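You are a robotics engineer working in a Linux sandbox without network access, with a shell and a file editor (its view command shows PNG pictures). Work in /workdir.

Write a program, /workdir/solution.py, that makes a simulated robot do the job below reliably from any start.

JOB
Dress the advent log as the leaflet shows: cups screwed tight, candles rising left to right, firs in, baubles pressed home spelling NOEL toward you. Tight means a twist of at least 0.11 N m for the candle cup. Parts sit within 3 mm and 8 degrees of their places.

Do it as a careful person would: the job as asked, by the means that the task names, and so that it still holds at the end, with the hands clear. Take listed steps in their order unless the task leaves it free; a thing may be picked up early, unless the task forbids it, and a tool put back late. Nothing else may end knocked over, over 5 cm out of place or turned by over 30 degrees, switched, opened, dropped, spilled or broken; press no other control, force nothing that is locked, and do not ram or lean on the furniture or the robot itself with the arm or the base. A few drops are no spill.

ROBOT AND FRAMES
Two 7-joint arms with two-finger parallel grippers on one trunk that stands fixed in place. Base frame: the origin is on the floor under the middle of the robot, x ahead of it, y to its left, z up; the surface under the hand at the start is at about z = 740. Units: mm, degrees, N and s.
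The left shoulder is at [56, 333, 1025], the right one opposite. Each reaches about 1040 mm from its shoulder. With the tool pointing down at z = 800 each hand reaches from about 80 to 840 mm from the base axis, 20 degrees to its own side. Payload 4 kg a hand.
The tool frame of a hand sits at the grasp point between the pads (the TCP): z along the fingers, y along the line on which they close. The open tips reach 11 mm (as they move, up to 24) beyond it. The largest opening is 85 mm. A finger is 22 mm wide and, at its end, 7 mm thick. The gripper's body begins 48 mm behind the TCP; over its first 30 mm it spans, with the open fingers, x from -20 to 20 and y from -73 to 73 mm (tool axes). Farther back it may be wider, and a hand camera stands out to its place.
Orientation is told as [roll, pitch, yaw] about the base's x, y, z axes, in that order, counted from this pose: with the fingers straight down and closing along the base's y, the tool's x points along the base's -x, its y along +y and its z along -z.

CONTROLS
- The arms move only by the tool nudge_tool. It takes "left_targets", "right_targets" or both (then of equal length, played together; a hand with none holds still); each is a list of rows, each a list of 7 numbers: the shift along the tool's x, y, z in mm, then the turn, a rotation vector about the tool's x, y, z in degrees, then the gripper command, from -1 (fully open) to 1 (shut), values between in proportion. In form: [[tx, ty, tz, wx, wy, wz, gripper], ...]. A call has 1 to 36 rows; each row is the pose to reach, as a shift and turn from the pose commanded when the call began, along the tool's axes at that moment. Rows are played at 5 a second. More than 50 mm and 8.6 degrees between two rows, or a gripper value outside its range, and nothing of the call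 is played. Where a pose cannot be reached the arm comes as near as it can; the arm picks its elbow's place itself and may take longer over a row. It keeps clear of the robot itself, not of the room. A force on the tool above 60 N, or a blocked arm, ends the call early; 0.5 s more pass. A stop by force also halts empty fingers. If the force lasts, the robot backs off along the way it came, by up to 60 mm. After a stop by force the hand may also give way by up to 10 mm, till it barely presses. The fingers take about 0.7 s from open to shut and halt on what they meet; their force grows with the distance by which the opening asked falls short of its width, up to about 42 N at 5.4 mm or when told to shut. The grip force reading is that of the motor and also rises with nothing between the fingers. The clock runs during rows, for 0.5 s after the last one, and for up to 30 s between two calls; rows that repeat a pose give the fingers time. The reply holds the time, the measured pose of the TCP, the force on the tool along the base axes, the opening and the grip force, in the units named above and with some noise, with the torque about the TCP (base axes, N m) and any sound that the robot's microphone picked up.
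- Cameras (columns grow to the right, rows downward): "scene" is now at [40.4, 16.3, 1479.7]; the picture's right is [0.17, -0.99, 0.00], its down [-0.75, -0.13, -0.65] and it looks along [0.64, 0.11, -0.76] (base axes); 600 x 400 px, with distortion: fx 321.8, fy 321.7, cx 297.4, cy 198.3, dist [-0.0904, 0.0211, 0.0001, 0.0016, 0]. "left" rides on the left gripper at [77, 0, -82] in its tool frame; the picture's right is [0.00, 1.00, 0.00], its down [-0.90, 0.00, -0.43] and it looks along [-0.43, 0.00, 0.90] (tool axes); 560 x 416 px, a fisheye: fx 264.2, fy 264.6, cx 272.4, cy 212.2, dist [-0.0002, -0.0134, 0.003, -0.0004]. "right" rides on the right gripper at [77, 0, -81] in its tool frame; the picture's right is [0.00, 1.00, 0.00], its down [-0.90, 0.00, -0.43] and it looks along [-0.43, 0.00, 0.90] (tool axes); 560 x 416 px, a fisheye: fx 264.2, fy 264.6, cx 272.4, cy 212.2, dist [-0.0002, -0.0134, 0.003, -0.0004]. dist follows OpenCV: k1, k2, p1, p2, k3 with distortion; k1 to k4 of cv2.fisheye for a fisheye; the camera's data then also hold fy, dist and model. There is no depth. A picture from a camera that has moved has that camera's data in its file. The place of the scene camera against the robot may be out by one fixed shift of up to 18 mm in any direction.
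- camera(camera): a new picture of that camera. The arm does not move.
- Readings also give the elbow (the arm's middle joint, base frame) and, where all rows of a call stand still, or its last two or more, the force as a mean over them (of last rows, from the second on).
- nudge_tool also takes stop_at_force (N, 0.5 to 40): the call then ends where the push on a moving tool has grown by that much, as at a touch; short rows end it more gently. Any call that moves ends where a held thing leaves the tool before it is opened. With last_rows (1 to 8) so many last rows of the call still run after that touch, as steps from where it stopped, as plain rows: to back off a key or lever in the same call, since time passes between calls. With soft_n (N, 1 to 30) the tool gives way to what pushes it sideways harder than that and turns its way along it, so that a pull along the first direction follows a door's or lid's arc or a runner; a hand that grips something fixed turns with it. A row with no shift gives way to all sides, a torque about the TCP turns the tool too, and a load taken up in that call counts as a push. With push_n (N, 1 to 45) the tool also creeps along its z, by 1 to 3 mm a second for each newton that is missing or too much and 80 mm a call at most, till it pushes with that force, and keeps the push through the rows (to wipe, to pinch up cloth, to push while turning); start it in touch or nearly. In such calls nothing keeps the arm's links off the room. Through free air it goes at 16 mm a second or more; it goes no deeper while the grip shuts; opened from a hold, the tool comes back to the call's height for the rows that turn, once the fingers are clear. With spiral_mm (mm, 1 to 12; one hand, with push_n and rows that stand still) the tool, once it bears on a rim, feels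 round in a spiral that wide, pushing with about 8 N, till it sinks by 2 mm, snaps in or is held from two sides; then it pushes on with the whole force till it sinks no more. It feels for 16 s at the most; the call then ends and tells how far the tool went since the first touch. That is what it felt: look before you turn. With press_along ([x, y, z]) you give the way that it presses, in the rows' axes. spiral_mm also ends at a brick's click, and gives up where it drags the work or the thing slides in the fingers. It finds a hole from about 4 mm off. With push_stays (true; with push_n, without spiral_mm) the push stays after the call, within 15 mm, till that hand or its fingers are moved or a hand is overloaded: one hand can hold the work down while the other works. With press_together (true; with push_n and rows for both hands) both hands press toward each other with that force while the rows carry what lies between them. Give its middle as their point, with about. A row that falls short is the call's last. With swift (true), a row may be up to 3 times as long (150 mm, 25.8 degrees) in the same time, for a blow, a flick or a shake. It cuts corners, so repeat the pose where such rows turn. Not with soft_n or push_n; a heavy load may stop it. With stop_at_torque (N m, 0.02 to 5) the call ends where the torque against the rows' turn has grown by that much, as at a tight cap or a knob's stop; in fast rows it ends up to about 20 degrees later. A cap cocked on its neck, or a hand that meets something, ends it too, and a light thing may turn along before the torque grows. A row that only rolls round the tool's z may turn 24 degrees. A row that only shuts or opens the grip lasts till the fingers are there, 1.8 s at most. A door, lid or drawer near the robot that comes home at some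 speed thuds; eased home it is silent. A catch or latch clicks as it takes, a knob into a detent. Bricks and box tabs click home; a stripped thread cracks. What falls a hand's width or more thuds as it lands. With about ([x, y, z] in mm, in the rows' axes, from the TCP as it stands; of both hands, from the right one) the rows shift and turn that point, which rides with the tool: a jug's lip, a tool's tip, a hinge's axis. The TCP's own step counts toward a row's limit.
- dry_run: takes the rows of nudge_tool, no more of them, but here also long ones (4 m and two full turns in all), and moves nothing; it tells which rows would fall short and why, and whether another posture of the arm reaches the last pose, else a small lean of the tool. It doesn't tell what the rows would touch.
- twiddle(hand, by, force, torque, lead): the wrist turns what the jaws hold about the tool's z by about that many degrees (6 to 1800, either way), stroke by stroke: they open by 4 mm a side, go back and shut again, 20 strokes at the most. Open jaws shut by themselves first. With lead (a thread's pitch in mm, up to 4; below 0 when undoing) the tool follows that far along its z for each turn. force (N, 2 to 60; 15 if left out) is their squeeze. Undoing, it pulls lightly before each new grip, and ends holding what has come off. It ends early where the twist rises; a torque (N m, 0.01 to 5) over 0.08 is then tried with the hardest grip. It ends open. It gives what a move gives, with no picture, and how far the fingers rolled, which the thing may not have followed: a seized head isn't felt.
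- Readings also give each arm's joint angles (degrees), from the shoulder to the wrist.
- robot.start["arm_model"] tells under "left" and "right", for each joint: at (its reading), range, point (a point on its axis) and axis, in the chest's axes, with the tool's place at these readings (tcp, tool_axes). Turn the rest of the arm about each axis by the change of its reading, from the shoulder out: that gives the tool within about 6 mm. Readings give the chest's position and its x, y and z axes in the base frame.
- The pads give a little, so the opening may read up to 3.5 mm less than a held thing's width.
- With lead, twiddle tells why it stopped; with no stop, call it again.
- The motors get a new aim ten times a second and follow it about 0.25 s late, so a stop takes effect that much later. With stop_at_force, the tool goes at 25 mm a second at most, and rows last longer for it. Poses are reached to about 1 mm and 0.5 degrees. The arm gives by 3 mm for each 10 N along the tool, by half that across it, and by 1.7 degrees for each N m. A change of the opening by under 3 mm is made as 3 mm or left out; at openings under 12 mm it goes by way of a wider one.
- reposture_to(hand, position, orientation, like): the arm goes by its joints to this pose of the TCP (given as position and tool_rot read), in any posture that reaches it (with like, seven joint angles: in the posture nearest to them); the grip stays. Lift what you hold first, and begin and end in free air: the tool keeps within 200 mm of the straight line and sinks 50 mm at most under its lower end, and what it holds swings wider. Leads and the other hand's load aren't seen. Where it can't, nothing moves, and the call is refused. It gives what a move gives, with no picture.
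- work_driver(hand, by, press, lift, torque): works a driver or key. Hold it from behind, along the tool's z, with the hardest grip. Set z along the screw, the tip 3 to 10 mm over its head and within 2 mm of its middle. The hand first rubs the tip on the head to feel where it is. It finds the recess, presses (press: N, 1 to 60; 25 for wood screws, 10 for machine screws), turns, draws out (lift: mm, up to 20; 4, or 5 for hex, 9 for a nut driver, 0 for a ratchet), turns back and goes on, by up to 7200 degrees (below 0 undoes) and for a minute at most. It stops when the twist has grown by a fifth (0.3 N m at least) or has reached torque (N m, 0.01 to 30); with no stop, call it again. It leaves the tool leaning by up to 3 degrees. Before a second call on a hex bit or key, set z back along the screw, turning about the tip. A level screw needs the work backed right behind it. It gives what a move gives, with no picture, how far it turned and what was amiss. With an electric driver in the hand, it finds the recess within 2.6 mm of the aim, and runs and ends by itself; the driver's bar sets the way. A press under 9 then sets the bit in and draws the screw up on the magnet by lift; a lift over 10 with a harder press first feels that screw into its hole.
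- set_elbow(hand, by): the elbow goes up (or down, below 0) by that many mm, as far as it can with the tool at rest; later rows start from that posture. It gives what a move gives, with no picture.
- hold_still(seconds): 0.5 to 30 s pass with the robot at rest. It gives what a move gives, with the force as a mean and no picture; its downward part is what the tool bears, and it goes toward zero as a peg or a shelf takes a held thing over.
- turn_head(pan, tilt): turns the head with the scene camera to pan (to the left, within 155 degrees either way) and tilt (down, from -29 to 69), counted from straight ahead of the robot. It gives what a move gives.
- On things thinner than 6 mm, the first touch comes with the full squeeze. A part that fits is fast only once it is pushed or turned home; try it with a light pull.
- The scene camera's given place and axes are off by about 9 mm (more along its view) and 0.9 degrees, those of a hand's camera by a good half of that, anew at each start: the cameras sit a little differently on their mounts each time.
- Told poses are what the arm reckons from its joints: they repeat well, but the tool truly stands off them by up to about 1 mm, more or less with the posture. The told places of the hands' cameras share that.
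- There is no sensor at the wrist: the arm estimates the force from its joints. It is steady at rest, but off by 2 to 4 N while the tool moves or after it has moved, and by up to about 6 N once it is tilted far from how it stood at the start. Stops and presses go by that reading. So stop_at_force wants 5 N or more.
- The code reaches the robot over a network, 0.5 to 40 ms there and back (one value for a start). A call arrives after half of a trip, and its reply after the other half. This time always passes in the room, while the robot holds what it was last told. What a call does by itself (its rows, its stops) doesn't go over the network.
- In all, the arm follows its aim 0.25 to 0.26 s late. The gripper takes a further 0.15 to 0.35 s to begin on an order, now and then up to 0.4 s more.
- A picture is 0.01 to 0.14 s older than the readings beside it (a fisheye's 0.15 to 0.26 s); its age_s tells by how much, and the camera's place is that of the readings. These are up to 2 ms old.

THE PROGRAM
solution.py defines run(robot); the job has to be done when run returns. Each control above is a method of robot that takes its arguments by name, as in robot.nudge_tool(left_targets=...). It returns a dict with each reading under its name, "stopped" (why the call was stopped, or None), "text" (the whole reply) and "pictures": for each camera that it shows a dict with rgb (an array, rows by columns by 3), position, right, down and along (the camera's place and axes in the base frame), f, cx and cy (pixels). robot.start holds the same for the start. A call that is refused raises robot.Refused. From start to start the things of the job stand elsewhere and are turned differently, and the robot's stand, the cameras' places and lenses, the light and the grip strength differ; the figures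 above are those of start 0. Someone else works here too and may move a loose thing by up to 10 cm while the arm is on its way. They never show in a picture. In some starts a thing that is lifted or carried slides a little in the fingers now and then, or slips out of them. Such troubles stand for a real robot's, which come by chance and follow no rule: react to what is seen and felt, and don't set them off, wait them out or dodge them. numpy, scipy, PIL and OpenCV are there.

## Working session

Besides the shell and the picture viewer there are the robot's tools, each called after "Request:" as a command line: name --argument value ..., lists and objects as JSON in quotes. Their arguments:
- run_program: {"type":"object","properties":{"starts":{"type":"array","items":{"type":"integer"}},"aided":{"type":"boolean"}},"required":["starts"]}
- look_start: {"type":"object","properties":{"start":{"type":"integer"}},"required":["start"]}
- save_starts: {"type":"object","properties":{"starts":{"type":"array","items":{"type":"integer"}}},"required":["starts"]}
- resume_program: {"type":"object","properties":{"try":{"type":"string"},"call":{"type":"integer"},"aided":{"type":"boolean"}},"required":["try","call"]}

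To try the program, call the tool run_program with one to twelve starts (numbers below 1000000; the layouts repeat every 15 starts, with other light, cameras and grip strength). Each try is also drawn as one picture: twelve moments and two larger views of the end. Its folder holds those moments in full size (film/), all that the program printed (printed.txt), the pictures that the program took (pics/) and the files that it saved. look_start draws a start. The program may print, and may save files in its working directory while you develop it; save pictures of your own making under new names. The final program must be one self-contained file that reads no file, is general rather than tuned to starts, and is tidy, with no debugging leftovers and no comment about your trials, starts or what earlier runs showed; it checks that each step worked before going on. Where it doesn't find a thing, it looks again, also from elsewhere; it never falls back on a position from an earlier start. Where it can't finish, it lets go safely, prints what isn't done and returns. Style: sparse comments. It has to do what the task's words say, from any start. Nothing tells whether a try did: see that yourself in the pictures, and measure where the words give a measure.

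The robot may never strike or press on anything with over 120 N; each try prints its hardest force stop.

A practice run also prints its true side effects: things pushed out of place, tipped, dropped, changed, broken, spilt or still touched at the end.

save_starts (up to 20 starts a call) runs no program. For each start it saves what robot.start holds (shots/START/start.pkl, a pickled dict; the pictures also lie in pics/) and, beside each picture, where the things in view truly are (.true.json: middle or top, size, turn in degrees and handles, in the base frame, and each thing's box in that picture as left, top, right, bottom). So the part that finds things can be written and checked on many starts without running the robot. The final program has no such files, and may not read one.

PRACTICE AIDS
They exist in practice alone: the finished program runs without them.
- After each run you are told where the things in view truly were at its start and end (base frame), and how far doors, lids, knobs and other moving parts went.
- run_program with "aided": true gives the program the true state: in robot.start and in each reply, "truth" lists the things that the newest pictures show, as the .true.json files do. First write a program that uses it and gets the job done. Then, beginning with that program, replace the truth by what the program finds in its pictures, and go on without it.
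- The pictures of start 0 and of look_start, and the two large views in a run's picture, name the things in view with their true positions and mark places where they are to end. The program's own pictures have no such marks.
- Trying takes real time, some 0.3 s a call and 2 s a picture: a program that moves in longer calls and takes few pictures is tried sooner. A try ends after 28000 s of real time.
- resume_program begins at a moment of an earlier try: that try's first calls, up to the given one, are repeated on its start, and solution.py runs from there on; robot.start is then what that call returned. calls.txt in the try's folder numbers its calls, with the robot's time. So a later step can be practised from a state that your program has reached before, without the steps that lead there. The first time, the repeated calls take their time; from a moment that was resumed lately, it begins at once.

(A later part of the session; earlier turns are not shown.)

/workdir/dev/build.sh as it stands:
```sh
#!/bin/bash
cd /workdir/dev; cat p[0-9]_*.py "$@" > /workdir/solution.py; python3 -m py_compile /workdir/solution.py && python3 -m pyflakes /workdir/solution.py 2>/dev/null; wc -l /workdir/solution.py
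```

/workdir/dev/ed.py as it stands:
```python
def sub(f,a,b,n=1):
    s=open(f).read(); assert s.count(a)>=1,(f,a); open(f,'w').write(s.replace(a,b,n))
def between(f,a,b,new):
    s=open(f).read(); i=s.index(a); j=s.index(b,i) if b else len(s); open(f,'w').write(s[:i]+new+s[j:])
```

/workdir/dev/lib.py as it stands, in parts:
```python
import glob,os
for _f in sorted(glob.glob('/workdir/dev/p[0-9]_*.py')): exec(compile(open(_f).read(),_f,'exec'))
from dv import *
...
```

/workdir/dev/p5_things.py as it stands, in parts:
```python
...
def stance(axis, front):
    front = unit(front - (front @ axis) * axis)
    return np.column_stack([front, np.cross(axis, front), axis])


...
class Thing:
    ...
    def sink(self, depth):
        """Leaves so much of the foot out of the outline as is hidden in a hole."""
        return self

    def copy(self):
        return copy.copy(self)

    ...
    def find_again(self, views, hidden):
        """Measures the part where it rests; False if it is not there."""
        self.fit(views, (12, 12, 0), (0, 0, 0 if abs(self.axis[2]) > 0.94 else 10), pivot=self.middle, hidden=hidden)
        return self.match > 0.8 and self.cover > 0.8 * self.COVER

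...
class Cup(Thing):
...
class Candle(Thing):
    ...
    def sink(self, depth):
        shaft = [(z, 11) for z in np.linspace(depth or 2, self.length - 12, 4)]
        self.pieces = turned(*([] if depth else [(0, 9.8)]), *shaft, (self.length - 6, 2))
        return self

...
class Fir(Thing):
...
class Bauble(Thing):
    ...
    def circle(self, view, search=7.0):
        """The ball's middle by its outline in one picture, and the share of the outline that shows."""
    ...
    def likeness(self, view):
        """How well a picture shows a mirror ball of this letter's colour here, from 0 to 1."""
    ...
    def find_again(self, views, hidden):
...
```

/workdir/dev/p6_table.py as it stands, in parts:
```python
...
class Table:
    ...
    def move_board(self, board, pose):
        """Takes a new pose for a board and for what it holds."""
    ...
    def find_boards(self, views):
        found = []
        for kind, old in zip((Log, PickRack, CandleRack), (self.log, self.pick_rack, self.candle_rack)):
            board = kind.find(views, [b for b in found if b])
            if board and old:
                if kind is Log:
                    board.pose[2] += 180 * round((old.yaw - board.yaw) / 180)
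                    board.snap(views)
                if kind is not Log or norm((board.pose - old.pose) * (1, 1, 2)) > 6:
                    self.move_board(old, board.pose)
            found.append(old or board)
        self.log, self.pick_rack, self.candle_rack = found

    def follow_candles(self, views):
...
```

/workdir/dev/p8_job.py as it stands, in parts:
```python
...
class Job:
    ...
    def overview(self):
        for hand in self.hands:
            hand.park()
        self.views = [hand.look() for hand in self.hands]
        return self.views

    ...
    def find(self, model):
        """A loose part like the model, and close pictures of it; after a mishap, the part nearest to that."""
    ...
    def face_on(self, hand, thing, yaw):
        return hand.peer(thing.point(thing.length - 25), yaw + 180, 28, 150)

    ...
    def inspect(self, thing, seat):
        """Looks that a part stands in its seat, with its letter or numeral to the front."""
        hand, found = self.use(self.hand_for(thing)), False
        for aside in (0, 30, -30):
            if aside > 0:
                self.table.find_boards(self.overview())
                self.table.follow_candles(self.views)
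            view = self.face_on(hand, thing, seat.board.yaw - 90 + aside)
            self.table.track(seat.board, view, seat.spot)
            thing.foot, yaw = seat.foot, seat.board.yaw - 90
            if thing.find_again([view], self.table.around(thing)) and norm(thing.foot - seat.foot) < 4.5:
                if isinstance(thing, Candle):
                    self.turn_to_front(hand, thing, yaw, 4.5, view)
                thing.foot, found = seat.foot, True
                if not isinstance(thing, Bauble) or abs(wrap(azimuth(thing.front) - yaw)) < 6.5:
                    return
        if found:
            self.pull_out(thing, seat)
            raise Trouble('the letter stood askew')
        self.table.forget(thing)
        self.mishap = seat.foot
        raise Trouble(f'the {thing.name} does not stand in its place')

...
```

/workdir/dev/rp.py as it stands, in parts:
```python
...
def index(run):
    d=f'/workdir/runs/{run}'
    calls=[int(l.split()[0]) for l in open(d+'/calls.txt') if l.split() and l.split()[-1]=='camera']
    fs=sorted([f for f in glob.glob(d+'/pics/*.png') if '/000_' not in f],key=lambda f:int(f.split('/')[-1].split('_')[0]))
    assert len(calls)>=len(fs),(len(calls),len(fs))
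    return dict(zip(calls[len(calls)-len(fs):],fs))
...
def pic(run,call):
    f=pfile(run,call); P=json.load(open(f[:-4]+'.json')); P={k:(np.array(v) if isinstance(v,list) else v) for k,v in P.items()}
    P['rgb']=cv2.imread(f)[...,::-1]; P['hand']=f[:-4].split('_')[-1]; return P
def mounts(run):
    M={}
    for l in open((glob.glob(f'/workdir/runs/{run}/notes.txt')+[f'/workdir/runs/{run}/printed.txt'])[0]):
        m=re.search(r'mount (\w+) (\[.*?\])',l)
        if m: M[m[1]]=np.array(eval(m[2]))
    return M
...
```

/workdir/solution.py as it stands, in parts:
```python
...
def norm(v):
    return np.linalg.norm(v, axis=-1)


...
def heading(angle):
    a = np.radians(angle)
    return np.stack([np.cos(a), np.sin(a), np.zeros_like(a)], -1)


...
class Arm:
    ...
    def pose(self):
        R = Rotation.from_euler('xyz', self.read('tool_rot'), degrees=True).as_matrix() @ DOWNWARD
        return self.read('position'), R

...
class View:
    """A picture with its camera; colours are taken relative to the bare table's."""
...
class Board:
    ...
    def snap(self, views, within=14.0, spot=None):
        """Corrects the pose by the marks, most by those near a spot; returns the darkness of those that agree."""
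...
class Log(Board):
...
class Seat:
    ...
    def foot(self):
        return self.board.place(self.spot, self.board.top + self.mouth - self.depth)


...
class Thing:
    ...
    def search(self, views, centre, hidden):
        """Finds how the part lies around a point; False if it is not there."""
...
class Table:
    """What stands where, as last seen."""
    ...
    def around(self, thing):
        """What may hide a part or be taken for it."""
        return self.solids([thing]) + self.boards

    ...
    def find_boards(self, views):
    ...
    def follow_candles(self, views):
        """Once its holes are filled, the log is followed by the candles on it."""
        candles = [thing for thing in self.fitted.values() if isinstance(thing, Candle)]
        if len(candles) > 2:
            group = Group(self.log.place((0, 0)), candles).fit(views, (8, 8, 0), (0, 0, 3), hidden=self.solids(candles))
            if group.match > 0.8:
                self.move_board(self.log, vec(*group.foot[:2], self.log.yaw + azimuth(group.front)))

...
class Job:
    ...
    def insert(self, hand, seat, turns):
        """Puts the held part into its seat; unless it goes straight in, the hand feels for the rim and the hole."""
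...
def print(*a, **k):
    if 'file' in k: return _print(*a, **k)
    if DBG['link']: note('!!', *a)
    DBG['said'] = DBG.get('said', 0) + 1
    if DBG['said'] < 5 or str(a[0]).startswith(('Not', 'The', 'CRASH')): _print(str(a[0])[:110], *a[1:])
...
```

View /workdir/v/a.png

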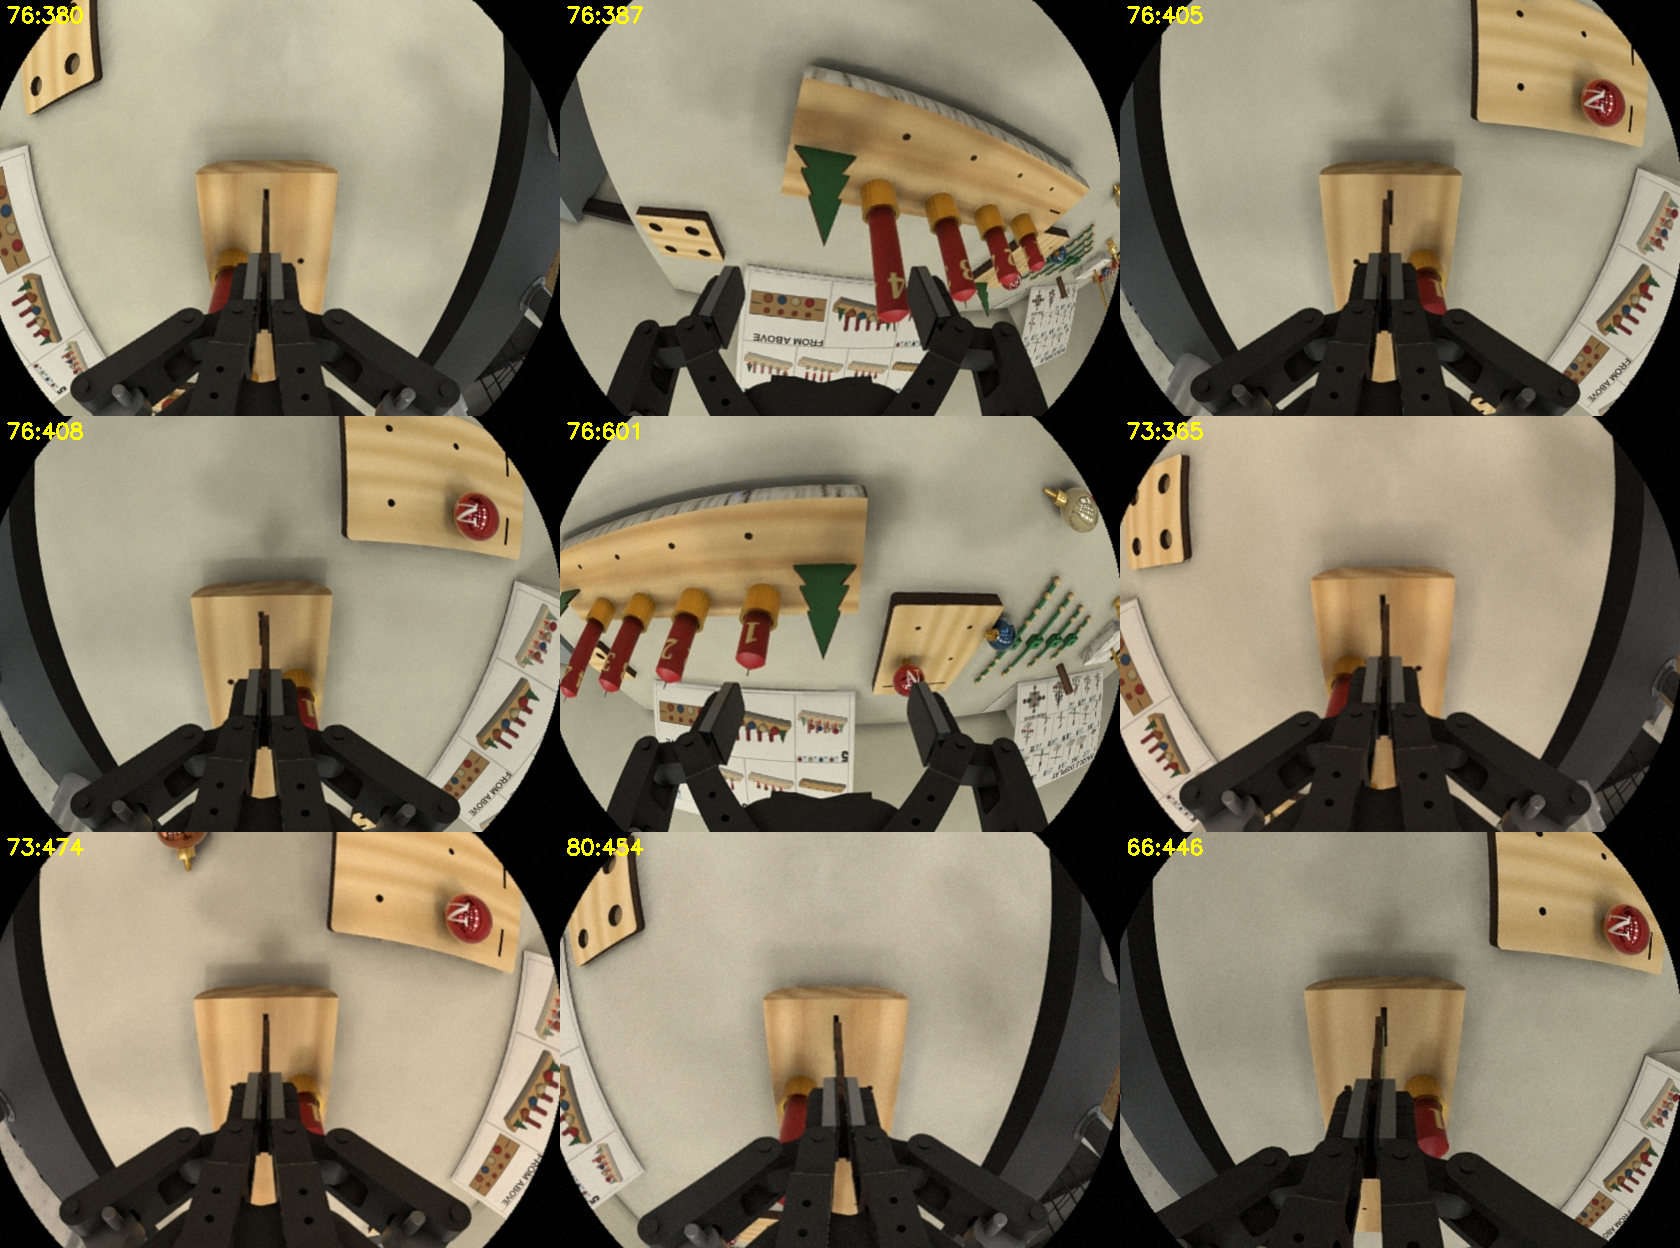

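```bash
cd /workdir/dev; grep -n "    def find_again" -A14 p5_things.py | head -18; grep -n "^class Group" -A14 p5_things.py; grep -n "    def fit(" -A34 p5_things.py; cat > /tmp/a5.py <<'E'
import sys; sys.path.insert(0,'/workdir/dev'); sys.path.insert(0,'/workdir')
import importlib.util, numpy as np
spec=importlib.util.spec_from_file_location('s','/workdir/runs/025_start80/solution.py'); s=importlib.util.module_from_spec(spec); spec.loader.exec_module(s)
from rp import *
np.set_printoptions(precision=1,suppress=True,linewidth=200)
run='026_start80'; M=mounts(run)
def V(c): P=pic(run,c); return s.View(P,M[P['hand']])
def table(pose,baubles):
    t=s.Table(); t.log=s.Log(*pose)
    def put(th,n,i):
        seat=t.log.seat(n,i); th.foot,th.R,th.holder=seat.foot,s.stance(s.UP,s.heading(pose[2]-90)),'log'
        t.fitted[n,i]=th if n=='cup' else th.sink(seat.depth)
    z=np.zeros(3)
    for i in range(4): put(s.Cup(z),'cup',i); put(s.Candle(z,length=s.Candle.LENGTHS[i]),'candle',i)
    for i in range(2): put(s.Fir(z),'fir',i)
    for i in baubles: put(s.Bauble(z,'NOEL'[i]),'bauble',i)
    return t
true=(484,-73,-91)
t=table(true,(1,2,3)); v=V(660); th=t.fitted['bauble',1]; f=th.foot.copy()
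c,sh=th.circle(v); print('circle',c-th.middle,sh); print(th.find_again([v],t.around(th)),th.foot-f,th.roundness,th.likeness(v))
t=table(true,(1,2,3)); vs=[V(665),V(666)]; t.find_boards(vs); print('boards',t.log.pose); t.follow_candles(vs); print('follow',t.log.pose)
for c in (660,669,701,708,715,718,721,723,730,733):
    for p0 in (true,(489.2,-71.2,-88.4),(480,-77,-93.5)):
        t=table(p0,(0,1,2,3) if c>690 else (1,2,3)); t.follow_candles([V(c)]); print(c,t.log.pose-true,end=' ')
    print()
E
time python3 /tmp/a5.py
```

```text
172:    def find_again(self, views, hidden):
173-        """Measures the part where it rests; False if it is not there."""
174-        self.fit(views, (12, 12, 0), (0, 0, 0 if abs(self.axis[2]) > 0.94 else 10), pivot=self.middle, hidden=hidden)
175-        return self.match > 0.8 and self.cover > 0.8 * self.COVER
176-
177-    def centre_in(self, views, centre, hidden):
178-        """The middle of what has the part's colour around a point."""
179-        images = [view.tint(self.tint) * view.without(hidden, 3) for view in views]
180-        for _ in range(4):
181-            rows, targets = [np.diag([0.01, 0.01, 0.05])], [centre * (0.01, 0.01, 0.05)]
182-            for view, image in zip(views, images):
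183-                radius = (self.length / 2 + 16) * view.focal[0] / norm(centre - view.origin)
184-                weight = image * (norm(view.pixels - view.project(centre)) < radius)
185-                if weight.sum() > 30:
186-                    rows.append(np.array(across(view.rays(ndimage.center_of_mass(weight)[::-1]))))
--
496:    def find_again(self, views, hidden):
497-        if self.fit_ball(views).roundness < 0.6 or self.likeness(views[0]) < 0.5:
275:class Group(Thing):
276-    """Several parts of one colour that stand fixed to each other."""
277-
278-    def __init__(self, origin, members):
279-        super().__init__(origin, np.eye(3))
280-        self.tint = members[0].tint
281-        self.pieces = [solid - origin for member in members for solid in member.solids()]
282-
283-
284-class Cup(Thing):
285-    name, tint, length, width = 'cup', 'brass', 28.0, 30.0
286-    BALANCE = 0.5
287-    pieces = turned((0, 15), (28, 15))
288-
289-    def grips(self):
141:    def fit(self, views, shifts=(20, 20, 0), turns=(0, 0, 0), axes=np.eye(3), pivot=None, hidden=(), blurs=(3, 1.2)):
142-        """Moves the part till its outline lies on the pictures; shifts and turns tell how far it may be off."""
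143-        foot, R = self.foot, self.R
144-        pivot = foot if pivot is None else pivot
145-        spread = vec(*shifts, *turns)
146-        free = np.flatnonzero(spread)
147-        windows = [w for w in (Window(view, self, hidden) for view in views) if w.shape]
148-        state = np.zeros(6)
149-
150-        def misses(values, blur):
151-            self.foot, self.R = foot, R
152-            self.rotate(turn(axes @ values[3:]), pivot)
153-            self.foot = self.foot + axes @ values[:3]
154-            return np.concatenate([w.misses(self, blur) for w in windows] + [values[free] / spread[free]])
155-
156-        for blur in blurs if len(free) else ():
157-            now = misses(state, blur)
158-            for _ in range(6):
159-                probes = np.diag([0.6] * 3 + [1.5] * 3)[free]
160-                slope = np.array([misses(state + d, blur) - misses(state - d, blur) for d in probes])
161-                step = np.linalg.lstsq(slope.T / 2, -now, rcond=None)[0] @ probes
162-                tries = [(misses(state + share * step, blur), share) for share in (0.5, 1, 2)]
163-                then, share = min(tries, key=lambda t: t[0] @ t[0])
164-                if then @ then > 0.997 * (now @ now):
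165-                    break
166-                now, state = then, state + share * step
167-        misses(state, 1)
168-        right, wrong, area = np.sum([w.tally(self) for w in windows] + [np.zeros(3)], 0)
169-        self.match, self.cover = right / (right + wrong + 1e-6), right / (area + 1e-6)
170-        return self
171-
172-    def find_again(self, views, hidden):
173-        """Measures the part where it rests; False if it is not there."""
174-        self.fit(views, (12, 12, 0), (0, 0, 0 if abs(self.axis[2]) > 0.94 else 10), pivot=self.middle, hidden=hidden)
175-        return self.match > 0.8 and self.cover > 0.8 * self.COVER
circle [ 5.3  0.1 -0.9] 0.9583333333333334
True [ 4.1  0.1 -0. ] 0.9583333333333334 0.9305555555555556
boards [490.6 -72.9 -90. ]
follow [483.  -71.8 -90.9]
660 [ 0.   0.6 -0.1] 660 [ 0.5  1.4 -0.9] 660 [-0.1  0.9 -0.2] 
669 [-0.2 -0.4  0.7] 669 [-0.2 -0.1  0.6] 669 [-0.4 -0.3  0.8] 
701 [-0.1  0.9 -0.5] 701 [ 0.7  0.9 -1.1] 701 [-0.3  0.8 -0.4] 
708 [-0.2 -0.2  0.2] 708 [-0.2 -0.1  0.1] 708 [-0.3 -0.2  0.2] 
715 [0.3 0.9 0.3] 715 [0.4 0.9 0.4] 715 [0.3 0.8 0.3] 
718 [-0.3  0.   0. ] 718 [-0.4  0.1  0.1] 718 [-0.5 -0.1  0.2] 
721 [ 0.3 -0.5  0. ] 721 [ 0.3 -0.5 -0. ] 721 [ 0.2 -0.4  0. ] 
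723 [ 0.5 -0.8 -0.2] 723 [ 0.8 -0.9 -0.4] 723 [ 0.9 -0.8 -0.5] 
730 [-0.3  1.  -0.7] 730 [-0.3  0.8 -0.5] 730 [-0.3  0.9 -0.6] 
733 [ 1.1 -1.2 -0.3] 733 [ 1.1 -1.2 -0.3] 733 [ 0.9 -1.1 -0.3] 
real	0m4.576s
user	0m7.792s
sys	0m0.229s
```

```bash
cd /workdir/dev; cat > /tmp/e.py <<'E'
from ed import *
sub('p6_table.py','''            if board and old:
                if kind is Log:
                    board.pose[2] += 180 * round((old.yaw - board.yaw) / 180)
                    board.snap(views)
                if kind is not Log or norm((board.pose - old.pose) * (1, 1, 2)) > 6:
                    self.move_board(old, board.pose)
            found.append(old or board)
        self.log, self.pick_rack, self.candle_rack = found
''','''            if board and old and kind is Log:
                self.follow_log(board, views)
            elif board and old:
                self.move_board(old, board.pose)
            found.append(old or board)
        self.log, self.pick_rack, self.candle_rack = found

    def follow_log(self, seen, views):
        """Takes the log's pose from afar only if it has clearly moved, since close pictures tell it better."""
        before = self.log.pose
        seen.pose[2] += 180 * round((self.log.yaw - seen.yaw) / 180)
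        seen.snap(views)
        self.move_board(self.log, seen.pose)
        self.follow_candles(views)
        if norm((self.log.pose - before) * (1, 1, 2)) <= 6:
            self.move_board(self.log, before)
''')
sub('p8_job.py','''                self.table.find_boards(self.overview())
                self.table.follow_candles(self.views)
            view = self.face_on(hand, thing, seat.board.yaw - 90 + aside)
''','''                self.table.find_boards(self.overview())
            view = self.face_on(hand, thing, seat.board.yaw - 90 + aside)
            if aside:
                self.table.follow_candles([view])
''')
E
PYTHONPATH=.:$PYTHONPATH python3 /tmp/e.py && ./build.sh; cat > /tmp/a6.py <<'E'
import sys; sys.path.insert(0,'/workdir/dev'); sys.path.insert(0,'/workdir')
import solution as s, numpy as np, glob, re
from rp import *
np.set_printoptions(precision=1,suppress=True,linewidth=200)
def table(pose,keys):
    t=s.Table(); t.log=s.Log(*pose); z=np.zeros(3)
    for n,i in keys:
        th={'cup':lambda:s.Cup(z),'candle':lambda:s.Candle(z,length=s.Candle.LENGTHS[i]),'fir':lambda:s.Fir(z),'bauble':lambda:s.Bauble(z,'NOEL'[i])}[n]()
        seat=t.log.seat(n,i); th.foot,th.R,th.holder=seat.foot,s.stance(s.UP,s.heading(pose[2]-90)),'log'
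        t.fitted[n,i]=th if n=='cup' else th.sink(seat.depth)
    return t
order=[('cup',i) for i in range(4)]+[('candle',i) for i in (3,2,1,0)]+[('fir',1),('fir',0)]+[('bauble',i) for i in (3,2,1,0)]
num=lambda x: np.array([float(v) for v in x.split()])
res={}
for f in sorted(glob.glob('/workdir/runs/02[46]*/notes.txt')):
    run=f.split('/')[-2]; M=mounts(run); ix=index(run); step=None; jobs=[]
    for l in open(f):
        k=re.search(r'== (cup|candle|fir|bauble) (\d)',l)
        if k: step=order.index((k[1],int(k[2])-1))
        k=re.match(r'\[(\d+) \S+\] survey \[(.*?)\] err \[(.*?)\]',l)
        if k and step and step>=7 and (not jobs or step>jobs[-1][1]): jobs.append((int(k[1]),step,num(k[2])-num(k[3])))
    jobs.append((max(ix),14,jobs[-1][2]))
    for n,step,true in jobs:
        vs=[s.View(pic(run,c),M[pic(run,c)['hand']]) for c in (n-1,n)]
        b=s.Log.find(vs); b.pose[2]+=180*round((true[2]-b.yaw)/180); b.snap(vs)
        t=table(b.pose,order[:step]); t.follow_candles(vs)
        e=lambda p: np.linalg.norm((p-true)*(1,1,2))
        res.setdefault(step,[]).append((e(b.pose),e(t.log.pose)))
for k,v in sorted(res.items()): v=np.array(v); print(order[k] if k<14 else 'end','outline',np.sort(v[:,0]),'candles',np.sort(v[:,1]))
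E
time python3 /tmp/a6.py
```

```text
2301 /workdir/solution.py
('candle', 0) outline [0.4 1.1 1.2 1.4 1.5 1.7 2.1 4.4] candles [1.4 1.4 1.7 1.9 1.9 2.3 2.3 4.8]
('fir', 1) outline [0.8 0.8 1.3 1.6 1.7 1.8 2.7 4.3] candles [1.2 1.4 1.4 1.5 1.8 2.1 2.4 4.3]
('fir', 0) outline [0.8 0.9 0.9 1.1 1.5 1.6 1.8 4.1] candles [1.4 1.6 1.6 1.7 1.8 2.6 2.8 4.5]
('bauble', 3) outline [0.9 1.1 1.6 1.7 1.7 2.1 2.7 5.2] candles [1.3 1.4 1.5 1.7 1.9 2.2 3.  4. ]
('bauble', 2) outline [ 1.3  1.6  1.7  2.   2.3  2.5  4.  12.2] candles [1.5 1.6 1.7 1.8 1.8 2.1 2.9 5. ]
('bauble', 1) outline [2.  2.1 2.2 2.4 2.7 2.7 2.9 3.3] candles [1.4 1.5 1.5 1.6 1.6 2.2 2.6 4.4]
('bauble', 0) outline [1.1 2.7 2.9 3.  3.1 3.2 4.1 6.7] candles [1.3 1.5 1.6 1.6 1.7 2.3 2.7 4.5]
end outline [2.2 2.4 2.8 2.8 3.  3.2 4.5 4.6] candles [1.5 1.5 1.6 1.9 2.  2.1 2.5 3.8]
real	0m25.345s
user	0m35.113s
sys	0m0.111s
```

```bash
cd /workdir/dev && ./build.sh && awk 'length>120' ../solution.py | wc -l; grep -n -i -E "dbg|note\(|truth|open\(|pickle|sabot" ../solution.py; md5sum ../solution.py; mkdir -p old8 && cp p?_*.py old8/; df -h /workdir | tail -1
```

```text
2301 /workdir/solution.py
0
5af0216a78ef46e6d4a097cb2bfa7cf7  ../solution.py
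/dev/vda        252G  7.0G   75G   9% /
```

Request:
run_program --starts '[82,83,84,85,86,87,88,89,95,96]'

```text
start 82: the program ran to its end; ended at 1770 s after 706 calls; force stops 0; side effects: none; picture: runs/027_start82/film.png
truly, at the start (base frame, mm): birch log middle [680.0, 49.0, 768.0], turned -90.0 degrees; advent candle middle [752.0, -278.0, 775.0], turned -87.0 degrees; advent candle middle [813.0, -211.0, 783.0], turned -87.0 degrees; advent candle middle [749.0, -214.0, 790.0], turned -87.0 degrees; advent candle middle [816.0, -275.0, 798.0], turned -87.0 degrees; flat fir middle [758.0, 397.0, 794.0], turned -106.0 degrees; flat fir middle [737.0, 320.0, 794.0], turned -106.0 degrees; candle cup middle [537.0, -16.0, 754.0], turned -169.0 degrees; letter bauble middle [590.0, 151.0, 757.0], turned 81.0 degrees; candle cup middle [482.0, -165.0, 754.0], turned -101.0 degrees; letter bauble middle [414.0, 254.0, 757.0], turned -37.0 degrees; candle cup middle [586.0, -156.0, 754.0], turned -141.0 degrees; letter bauble middle [678.0, 414.0, 779.0], turned -106.0 degrees; candle cup middle [594.0, -220.0, 754.0], turned -1.0 degrees; letter bauble middle [491.0, 215.0, 757.0], turned -95.0 degrees; pick rack middle [669.0, 380.0, 750.0], turned -106.0 degrees
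truly, at the end (base frame, mm): birch log middle [489.0, 60.0, 768.0], turned -90.0 degrees; advent candle middle [519.0, 159.0, 830.0], turned -92.0 degrees; advent candle middle [519.0, 92.0, 838.0], turned -88.0 degrees; advent candle middle [519.0, 27.0, 845.0], turned -91.0 degrees; advent candle middle [519.0, -39.0, 853.0], turned -91.0 degrees; flat fir middle [489.0, 212.0, 819.0], turned -90.0 degrees; flat fir middle [489.0, -93.0, 819.0], turned 90.0 degrees; candle cup middle [519.0, 93.0, 799.0], turned -167.0 degrees; letter bauble middle [459.0, 159.0, 805.0], turned -90.0 degrees; candle cup middle [519.0, 27.0, 799.0], turned -78.0 degrees; letter bauble middle [459.0, 93.0, 805.0], turned -90.0 degrees; candle cup middle [519.0, 159.0, 799.0], turned -140.0 degrees; letter bauble middle [459.0, 27.0, 805.0], turned -90.0 degrees; candle cup middle [519.0, -39.0, 799.0], turned 0.0 degrees; letter bauble middle [459.0, -39.0, 805.0], turned -91.0 degrees
The log is dressed.

start 83: the program ran to its end; ended at 1662 s after 630 calls; force stops 0; side effects: none; picture: runs/027_start83/film.png
truly, at the start (base frame, mm): birch log middle [671.0, 33.0, 768.0], turned -84.0 degrees; advent candle middle [741.0, -320.0, 775.0], turned -91.0 degrees; advent candle middle [806.0, -257.0, 783.0], turned -91.0 degrees; advent candle middle [742.0, -256.0, 790.0], turned -91.0 degrees; advent candle middle [805.0, -321.0, 798.0], turned -91.0 degrees; flat fir middle [779.0, 352.0, 794.0], turned -87.0 degrees; flat fir middle [783.0, 273.0, 794.0], turned -87.0 degrees; candle cup middle [421.0, -37.0, 754.0], turned -57.0 degrees; letter bauble middle [701.0, 274.0, 779.0], turned -87.0 degrees; candle cup middle [403.0, -182.0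, 754.0], turned 148.0 degrees; letter bauble middle [483.0, 351.0, 757.0], turned -136.0 degrees; candle cup middle [508.0, -103.0, 754.0], turned -90.0 degrees; letter bauble middle [697.0, 344.0, 779.0], turned -87.0 degrees; candle cup middle [472.0, -245.0, 754.0], turned -178.0 degrees; letter bauble middle [517.0, 156.0, 757.0], turned -13.0 degrees; pick rack middle [699.0, 309.0, 750.0], turned -87.0 degrees
truly, at the end (base frame, mm): birch log middle [492.0, 9.0, 768.0], turned -90.0 degrees; advent candle middle [522.0, 108.0, 830.0], turned -90.0 degrees; advent candle middle [521.0, 42.0, 838.0], turned -88.0 degrees; advent candle middle [521.0, -24.0, 845.0], turned -87.0 degrees; advent candle middle [521.0, -90.0, 853.0], turned -89.0 degrees; flat fir middle [491.0, -143.0, 819.0], turned 90.0 degrees; flat fir middle [492.0, 161.0, 819.0], turned -90.0 degrees; candle cup middle [521.0, -90.0, 799.0], turned -54.0 degrees; letter bauble middle [462.0, 108.0, 805.0], turned -89.0 degrees; candle cup middle [521.0, -24.0, 799.0], turned 148.0 degrees; letter bauble middle [462.0, 42.0, 805.0], turned -89.0 degrees; candle cup middle [522.0, 42.0, 799.0], turned -88.0 degrees; letter bauble middle [461.0, -24.0, 805.0], turned -88.0 degrees; candle cup middle [522.0, 108.0, 799.0], turned -178.0 degrees; letter bauble middle [461.0, -90.0, 805.0], turned -89.0 degrees
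placing the log: the cup is no longer where it was seen
The log is dressed.

start 84: the program ran to its end; ended at 1595 s after 617 calls; force stops 0; side effects: none; picture: runs/027_start84/film.png
truly, at the start (base frame, mm): birch log middle [691.0, 18.0, 768.0], turned -79.0 degrees; advent candle middle [781.0, -308.0, 775.0], turned -86.0 degrees; advent candle middle [840.0, -240.0, 783.0], turned -86.0 degrees; advent candle middle [776.0, -244.0, 790.0], turned -86.0 degrees; advent candle middle [845.0, -303.0, 798.0], turned -86.0 degrees; flat fir middle [760.0, 340.0, 794.0], turned -91.0 degrees; flat fir middle [759.0, 260.0, 794.0], turned -91.0 degrees; candle cup middle [551.0, -297.0, 754.0], turned -160.0 degrees; letter bauble middle [677.0, 267.0, 779.0], turned -91.0 degrees; candle cup middle [368.0, -328.0, 754.0], turned -126.0 degrees; letter bauble middle [443.0, 373.0, 757.0], turned -83.0 degrees; candle cup middle [532.0, -150.0, 754.0], turned -94.0 degrees; letter bauble middle [724.0, 421.0, 757.0], turned -9.0 degrees; candle cup middle [559.0, -241.0, 754.0], turned -63.0 degrees; letter bauble middle [532.0, 90.0, 757.0], turned -140.0 degrees; pick rack middle [678.0, 301.0, 750.0], turned -91.0 degrees
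truly, at the end (base frame, mm): birch log middle [487.0, 6.0, 768.0], turned -90.0 degrees; advent candle middle [517.0, 105.0, 830.0], turned -90.0 degrees; advent candle middle [517.0, 39.0, 838.0], turned -88.0 degrees; advent candle middle [517.0, -26.0, 845.0], turned -90.0 degrees; advent candle middle [518.0, -92.0, 853.0], turned -86.0 degrees; flat fir middle [488.0, -145.0, 819.0], turned 90.0 degrees; flat fir middle [487.0, 159.0, 819.0], turned -90.0 degrees; candle cup middle [517.0, -26.0, 799.0], turned -138.0 degrees; letter bauble middle [457.0, 105.0, 805.0], turned -88.0 degrees; candle cup middle [517.0, 106.0, 799.0], turned -125.0 degrees; letter bauble middle [457.0, 39.0, 805.0], turned -89.0 degrees; candle cup middle [517.0, 40.0, 799.0], turned -94.0 degrees; letter bauble middle [457.0, -27.0, 805.0], turned -88.0 degrees; candle cup middle [518.0, -92.0, 799.0], turned -60.0 degrees; letter bauble middle [458.0, -93.0, 805.0], turned -89.0 degrees
The log is dressed.

start 85: the program ran to its end; ended at 1662 s after 620 calls; force stops 0; side effects: none; picture: runs/027_start85/film.png
truly, at the start (base frame, mm): birch log middle [611.0, -59.0, 768.0], turned 54.0 degrees; advent candle middle [705.0, -432.0, 775.0], turned -85.0 degrees; advent candle middle [763.0, -363.0, 783.0], turned -85.0 degrees; advent candle middle [699.0, -369.0, 790.0], turned -85.0 degrees; advent candle middle [768.0, -427.0, 798.0], turned -85.0 degrees; flat fir middle [747.0, 255.0, 794.0], turned -90.0 degrees; flat fir middle [747.0, 175.0, 794.0], turned -90.0 degrees; candle cup middle [506.0, -274.0, 754.0], turned -90.0 degrees; letter bauble middle [665.0, 180.0, 779.0], turned -90.0 degrees; candle cup middle [531.0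, -368.0, 754.0], turned -160.0 degrees; letter bauble middle [420.0, 215.0, 757.0], turned -97.0 degrees; candle cup middle [675.0, -296.0, 754.0], turned 74.0 degrees; letter bauble middle [642.0, 317.0, 757.0], turned -69.0 degrees; candle cup middle [624.0, -382.0, 754.0], turned -93.0 degrees; letter bauble middle [590.0, 180.0, 779.0], turned -90.0 degrees; pick rack middle [665.0, 215.0, 750.0], turned -90.0 degrees
truly, at the end (base frame, mm): birch log middle [487.0, -81.0, 768.0], turned -89.0 degrees; advent candle middle [516.0, 19.0, 830.0], turned -90.0 degrees; advent candle middle [517.0, -47.0, 838.0], turned -90.0 degrees; advent candle middle [517.0, -113.0, 845.0], turned -86.0 degrees; advent candle middle [519.0, -179.0, 853.0], turned -87.0 degrees; flat fir middle [489.0, -233.0, 819.0], turned 91.0 degrees; flat fir middle [485.0, 71.0, 819.0], turned -89.0 degrees; candle cup middle [516.0, 19.0, 799.0], turned -89.0 degrees; letter bauble middle [456.0, 18.0, 805.0], turned -88.0 degrees; candle cup middle [517.0, -47.0, 799.0], turned -159.0 degrees; letter bauble middle [457.0, -48.0, 805.0], turned -87.0 degrees; candle cup middle [519.0, -179.0, 799.0], turned 75.0 degrees; letter bauble middle [458.0, -114.0, 805.0], turned -87.0 degrees; candle cup middle [518.0, -113.0, 799.0], turned -91.0 degrees; letter bauble middle [459.0, -180.0, 805.0], turned -89.0 degrees; tree topper middle [555.0, 620.0, 781.0], turned -90.0 degrees
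The log is dressed.

start 86: the program ran to its end; ended at 1729 s after 672 calls; force stops 0; side effects: none; picture: runs/027_start86/film.png
truly, at the start (base frame, mm): birch log middle [637.0, 18.0, 768.0], turned -98.0 degrees; advent candle middle [695.0, -330.0, 775.0], turned -84.0 degrees; advent candle middle [752.0, -260.0, 783.0], turned -84.0 degrees; advent candle middle [689.0, -266.0, 790.0], turned -84.0 degrees; advent candle middle [759.0, -323.0, 798.0], turned -84.0 degrees; flat fir middle [787.0, 379.0, 794.0], turned -94.0 degrees; flat fir middle [782.0, 299.0, 794.0], turned -94.0 degrees; candle cup middle [516.0, -158.0, 754.0], turned -63.0 degrees; letter bauble middle [700.0, 309.0, 779.0], turned -94.0 degrees; candle cup middle [555.0, -357.0, 754.0], turned 155.0 degrees; letter bauble middle [407.0, 364.0, 757.0], turned 24.0 degrees; candle cup middle [584.0, -226.0, 754.0], turned -85.0 degrees; letter bauble middle [705.0, 379.0, 779.0], turned -94.0 degrees; candle cup middle [528.0, -263.0, 754.0], turned -102.0 degrees; letter bauble middle [478.0, 171.0, 757.0], turned 145.0 degrees; pick rack middle [703.0, 344.0, 750.0], turned -94.0 degrees
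truly, at the end (base frame, mm): birch log middle [493.0, 18.0, 768.0], turned -90.0 degrees; advent candle middle [524.0, 117.0, 830.0], turned -88.0 degrees; advent candle middle [523.0, 51.0, 838.0], turned -91.0 degrees; advent candle middle [523.0, -16.0, 845.0], turned -87.0 degrees; advent candle middle [522.0, -81.0, 853.0], turned -90.0 degrees; flat fir middle [494.0, 170.0, 819.0], turned -90.0 degrees; flat fir middle [492.0, -134.0, 819.0], turned 90.0 degrees; candle cup middle [524.0, 117.0, 799.0], turned -61.0 degrees; letter bauble middle [464.0, 117.0, 805.0], turned -88.0 degrees; candle cup middle [523.0, -15.0, 799.0], turned -149.0 degrees; letter bauble middle [463.0, 51.0, 805.0], turned -88.0 degrees; candle cup middle [523.0, -81.0, 799.0], turned -86.0 degrees; letter bauble middle [463.0, -15.0, 805.0], turned -88.0 degrees; candle cup middle [523.0, 51.0, 799.0], turned -101.0 degrees; letter bauble middle [463.0, -81.0, 805.0], turned -88.0 degrees
The log is dressed.

start 87: the program ran to its end; ended at 3897 s after 1566 calls; force stops 0; side effects: none; picture: runs/027_start87/film.png
truly, at the start (base frame, mm): birch log middle [711.0, -20.0, 768.0], turned -100.0 degrees; advent candle middle [713.0, -342.0, 775.0], turned -90.0 degrees; advent candle middle [777.0, -278.0, 783.0], turned -90.0 degrees; advent candle middle [713.0, -278.0, 790.0], turned -90.0 degrees; advent candle middle [777.0, -342.0, 798.0], turned -90.0 degrees; flat fir middle [747.0, 305.0, 794.0], turned -90.0 degrees; flat fir middle [747.0, 225.0, 794.0], turned -90.0 degrees; candle cup middle [515.0, -232.0, 754.0], turned -26.0 degrees; letter bauble middle [665.0, 230.0, 779.0], turned -90.0 degrees; candle cup middle [492.0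, -350.0, 754.0], turned -168.0 degrees; letter bauble middle [489.0, 365.0, 757.0], turned -28.0 degrees; candle cup middle [595.0, -245.0, 754.0], turned -130.0 degrees; letter bauble middle [592.0, 382.0, 757.0], turned 125.0 degrees; candle cup middle [611.0, -382.0, 754.0], turned -32.0 degrees; letter bauble middle [427.0, 125.0, 757.0], turned 171.0 degrees; pick rack middle [665.0, 265.0, 750.0], turned -90.0 degrees
truly, at the end (base frame, mm): birch log middle [483.0, -45.0, 768.0], turned -91.0 degrees; advent candle middle [514.0, 53.0, 830.0], turned -93.0 degrees; advent candle middle [513.0, -13.0, 838.0], turned -91.0 degrees; advent candle middle [513.0, -79.0, 845.0], turned -92.0 degrees; advent candle middle [512.0, -145.0, 853.0], turned -92.0 degrees; flat fir middle [481.0, -197.0, 819.0], turned 89.0 degrees; flat fir middle [485.0, 106.0, 819.0], turned -91.0 degrees; candle cup middle [514.0, 53.0, 799.0], turned -25.0 degrees; letter bauble middle [454.0, 54.0, 805.0], turned -92.0 degrees; candle cup middle [514.0, -13.0, 799.0], turned -166.0 degrees; letter bauble middle [454.0, -12.0, 805.0], turned -90.0 degrees; candle cup middle [513.0, -79.0, 799.0], turned -128.0 degrees; letter bauble middle [453.0, -78.0, 805.0], turned -91.0 degrees; candle cup middle [512.0, -145.0, 799.0], turned -30.0 degrees; letter bauble middle [452.0, -144.0, 805.0], turned -92.0 degrees
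fir 2: the left arm was stopped: stopped in row 6 (left hand): the held thing left the tool; the commanded pose is now the measured one
fir 2: the fir cannot be laid so that it can be taken
fir 2: the fir cannot be laid so that it can be taken
fir 2: the fir cannot be laid so that it can be taken
fir 2: the fir cannot be laid so that it can be taken
fir 1: the fir cannot be laid so that it can be taken
fir 1: the fir cannot be laid so that it can be taken
fir 1: the left fingers closed to 0 mm instead of 48 mm
fir 1: the left fingers closed to 30 mm instead of 48 mm
fir 1: the left fingers closed to 30 mm instead of 48 mm
fir 2: the left fingers closed to 30 mm instead of 48 mm
fir 2: the left fingers closed to 30 mm instead of 48 mm
fir 2: the left fingers closed to 30 mm instead of 48 mm
fir 2: the left arm was stopped: stopped in row 24 (left hand): the held thing left the tool; the commanded pose is now the measured one
The log is dressed.

start 88: the program ran to its end; ended at 1593 s after 619 calls; force stops 0; side effects: none; picture: runs/027_start88/film.png
truly, at the start (base frame, mm): birch log middle [671.0, 16.0, 768.0], turned -90.0 degrees; advent candle middle [725.0, -298.0, 775.0], turned -93.0 degrees; advent candle middle [793.0, -238.0, 783.0], turned -93.0 degrees; advent candle middle [729.0, -234.0, 790.0], turned -93.0 degrees; advent candle middle [789.0, -302.0, 798.0], turned -93.0 degrees; flat fir middle [750.0, 328.0, 794.0], turned -94.0 degrees; flat fir middle [744.0, 248.0, 794.0], turned -94.0 degrees; candle cup middle [474.0, -128.0, 754.0], turned 84.0 degrees; letter bauble middle [662.0, 259.0, 779.0], turned -94.0 degrees; candle cup middle [657.0, -342.0, 754.0], turned -90.0 degrees; letter bauble middle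 [571.0, 388.0, 765.0], turned 72.0 degrees; candle cup middle [621.0, -227.0, 754.0], turned 34.0 degrees; letter bauble middle [670.0, 419.0, 757.0], turned -24.0 degrees; candle cup middle [551.0, -315.0, 754.0], turned -173.0 degrees; letter bauble middle [554.0, 218.0, 765.0], turned -117.0 degrees; pick rack middle [665.0, 294.0, 750.0], turned -94.0 degrees
truly, at the end (base frame, mm): birch log middle [493.0, 6.0, 768.0], turned -91.0 degrees; advent candle middle [524.0, 104.0, 830.0], turned -90.0 degrees; advent candle middle [523.0, 38.0, 838.0], turned -87.0 degrees; advent candle middle [523.0, -27.0, 845.0], turned -89.0 degrees; advent candle middle [522.0, -93.0, 853.0], turned -88.0 degrees; flat fir middle [495.0, 158.0, 819.0], turned -91.0 degrees; flat fir middle [490.0, -146.0, 819.0], turned 89.0 degrees; candle cup middle [524.0, 104.0, 799.0], turned 87.0 degrees; letter bauble middle [464.0, 105.0, 805.0], turned -89.0 degrees; candle cup middle [521.0, -94.0, 799.0], turned -88.0 degrees; letter bauble middle [463.0, 39.0, 805.0], turned -89.0 degrees; candle cup middle [522.0, -28.0, 799.0], turned 37.0 degrees; letter bauble middle [462.0, -27.0, 805.0], turned -88.0 degrees; candle cup middle [523.0, 38.0, 799.0], turned -168.0 degrees; letter bauble middle [461.0, -93.0, 805.0], turned -89.0 degrees
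The log is dressed.

start 89: the program ran to its end; ended at 1619 s after 622 calls; force stops 0; side effects: none; picture: runs/027_start89/film.png
truly, at the start (base frame, mm): birch log middle [688.0, 118.0, 768.0], turned -89.0 degrees; advent candle middle [706.0, -223.0, 775.0], turned -87.0 degrees; advent candle middle [767.0, -156.0, 783.0], turned -87.0 degrees; advent candle middle [703.0, -159.0, 790.0], turned -87.0 degrees; advent candle middle [770.0, -220.0, 798.0], turned -87.0 degrees; flat fir middle [680.0, 512.0, 794.0], turned -65.0 degrees; flat fir middle [714.0, 440.0, 794.0], turned -65.0 degrees; candle cup middle [528.0, -13.0, 754.0], turned -2.0 degrees; letter bauble middle [637.0, 410.0, 779.0], turned -65.0 degrees; candle cup middle [525.0, -158.0, 754.0], turned -148.0 degrees; letter bauble middle [519.0, 327.0, 757.0], turned 146.0 degrees; candle cup middle [566.0, -67.0, 754.0], turned 22.0 degrees; letter bauble middle [608.0, 473.0, 779.0], turned -65.0 degrees; candle cup middle [607.0, -158.0, 754.0], turned -86.0 degrees; letter bauble middle [538.0, 177.0, 757.0], turned 98.0 degrees
truly, at the end (base frame, mm): birch log middle [498.0, 57.0, 768.0], turned -89.0 degrees; advent candle middle [527.0, 156.0, 830.0], turned -88.0 degrees; advent candle middle [528.0, 90.0, 838.0], turned -86.0 degrees; advent candle middle [529.0, 24.0, 845.0], turned -85.0 degrees; advent candle middle [530.0, -42.0, 853.0], turned -88.0 degrees; flat fir middle [501.0, -95.0, 819.0], turned 91.0 degrees; flat fir middle [496.0, 208.0, 819.0], turned -89.0 degrees; candle cup middle [529.0, 24.0, 799.0], turned -1.0 degrees; letter bauble middle [467.0, 155.0, 805.0], turned -88.0 degrees; candle cup middle [528.0, 90.0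, 799.0], turned -147.0 degrees; letter bauble middle [468.0, 89.0, 805.0], turned -87.0 degrees; candle cup middle [527.0, 156.0, 799.0], turned 25.0 degrees; letter bauble middle [469.0, 23.0, 805.0], turned -86.0 degrees; candle cup middle [530.0, -42.0, 799.0], turned -84.0 degrees; letter bauble middle [470.0, -43.0, 805.0], turned -88.0 degrees; pick rack middle [622.0, 442.0, 750.0], turned -65.0 degrees
The log is dressed.

start 95: the program ran to its end; ended at 1833 s after 726 calls; force stops 0; side effects: none; picture: runs/027_start95/film.png
truly, at the start (base frame, mm): birch log middle [702.0, -83.0, 768.0], turned 104.0 degrees; advent candle middle [707.0, -401.0, 775.0], turned -80.0 degrees; advent candle middle [759.0, -327.0, 783.0], turned -80.0 degrees; advent candle middle [696.0, -338.0, 790.0], turned -80.0 degrees; advent candle middle [770.0, -390.0, 798.0], turned -80.0 degrees; flat fir middle [752.0, 251.0, 794.0], turned -91.0 degrees; flat fir middle [751.0, 171.0, 794.0], turned -91.0 degrees; candle cup middle [551.0, -186.0, 754.0], turned 163.0 degrees; letter bauble middle [669.0, 177.0, 779.0], turned -91.0 degrees; candle cup middle [422.0, -327.0, 754.0], turned 60.0 degrees; letter bauble middle [472.0, 312.0, 757.0], turned 94.0 degrees; candle cup middle [545.0, -293.0, 754.0], turned -106.0 degrees; letter bauble middle [626.0, 303.0, 763.0], turned 125.0 degrees; candle cup middle [606.0, -353.0, 754.0], turned -103.0 degrees; letter bauble middle [485.0, 131.0, 757.0], turned 108.0 degrees; pick rack middle [669.0, 212.0, 750.0], turned -91.0 degrees
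truly, at the end (base frame, mm): birch log middle [496.0, -82.0, 768.0], turned -91.0 degrees; advent candle middle [528.0, 16.0, 830.0], turned -93.0 degrees; advent candle middle [527.0, -50.0, 838.0], turned -91.0 degrees; advent candle middle [525.0, -116.0, 845.0], turned -90.0 degrees; advent candle middle [524.0, -182.0, 853.0], turned -92.0 degrees; flat fir middle [493.0, -235.0, 819.0], turned 89.0 degrees; flat fir middle [499.0, 69.0, 819.0], turned -91.0 degrees; candle cup middle [528.0, 16.0, 799.0], turned 164.0 degrees; letter bauble middle [468.0, 17.0, 805.0], turned -92.0 degrees; candle cup middle [526.0, -50.0, 799.0], turned 61.0 degrees; letter bauble middle [466.0, -49.0, 805.0], turned -91.0 degrees; candle cup middle [525.0, -116.0, 799.0], turned -104.0 degrees; letter bauble middle [465.0, -115.0, 805.0], turned -90.0 degrees; candle cup middle [524.0, -182.0, 799.0], turned -101.0 degrees; letter bauble middle [464.0, -181.0, 805.0], turned -92.0 degrees; tree topper middle [555.0, 620.0, 781.0], turned -90.0 degrees
The log is dressed.

start 96: the program ran to its end; ended at 1957 s after 798 calls; force stops 0; side effects: none; picture: runs/027_start96/film.png
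truly, at the start (base frame, mm): birch log middle [675.0, -79.0, 768.0], turned 117.0 degrees; advent candle middle [720.0, -424.0, 775.0], turned -90.0 degrees; advent candle middle [784.0, -360.0, 783.0], turned -90.0 degrees; advent candle middle [720.0, -360.0, 790.0], turned -90.0 degrees; advent candle middle [784.0, -424.0, 798.0], turned -90.0 degrees; flat fir middle [765.0, 254.0, 794.0], turned -90.0 degrees; flat fir middle [765.0, 174.0, 794.0], turned -90.0 degrees; candle cup middle [425.0, -304.0, 754.0], turned -111.0 degrees; letter bauble middle [683.0, 180.0, 779.0], turned -90.0 degrees; candle cup middle [463.0, -362.0, 754.0], turned -50.0 degrees; letter bauble middle [538.0, 359.0, 757.0], turned 38.0 degrees; candle cup middle [536.0, -310.0, 754.0], turned -164.0 degrees; letter bauble middle [719.0, 315.0, 763.0], turned 117.0 degrees; candle cup middle [638.0, -397.0, 754.0], turned -36.0 degrees; letter bauble middle [382.0, 124.0, 757.0], turned 156.0 degrees; pick rack middle [683.0, 215.0, 750.0], turned -90.0 degrees
truly, at the end (base frame, mm): birch log middle [467.0, -46.0, 768.0], turned -91.0 degrees; advent candle middle [499.0, 52.0, 830.0], turned -92.0 degrees; advent candle middle [497.0, -14.0, 838.0], turned -90.0 degrees; advent candle middle [496.0, -80.0, 845.0], turned -90.0 degrees; advent candle middle [495.0, -146.0, 853.0], turned -91.0 degrees; flat fir middle [464.0, -198.0, 819.0], turned 89.0 degrees; flat fir middle [470.0, 105.0, 819.0], turned -91.0 degrees; candle cup middle [499.0, 52.0, 799.0], turned -108.0 degrees; letter bauble middle [439.0, 53.0, 805.0], turned -91.0 degrees; candle cup middle [498.0, -14.0, 799.0], turned -48.0 degrees; letter bauble middle [438.0, -13.0, 805.0], turned -91.0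 degrees; candle cup middle [497.0, -80.0, 799.0], turned -165.0 degrees; letter bauble middle [437.0, -79.0, 805.0], turned -90.0 degrees; candle cup middle [495.0, -146.0, 799.0], turned -36.0 degrees; letter bauble middle [435.0, -145.0, 805.0], turned -92.0 degrees; tree topper middle [555.0, 620.0, 781.0], turned -90.0 degrees
bauble 2: the bauble does not go in
The log is dressed.
```

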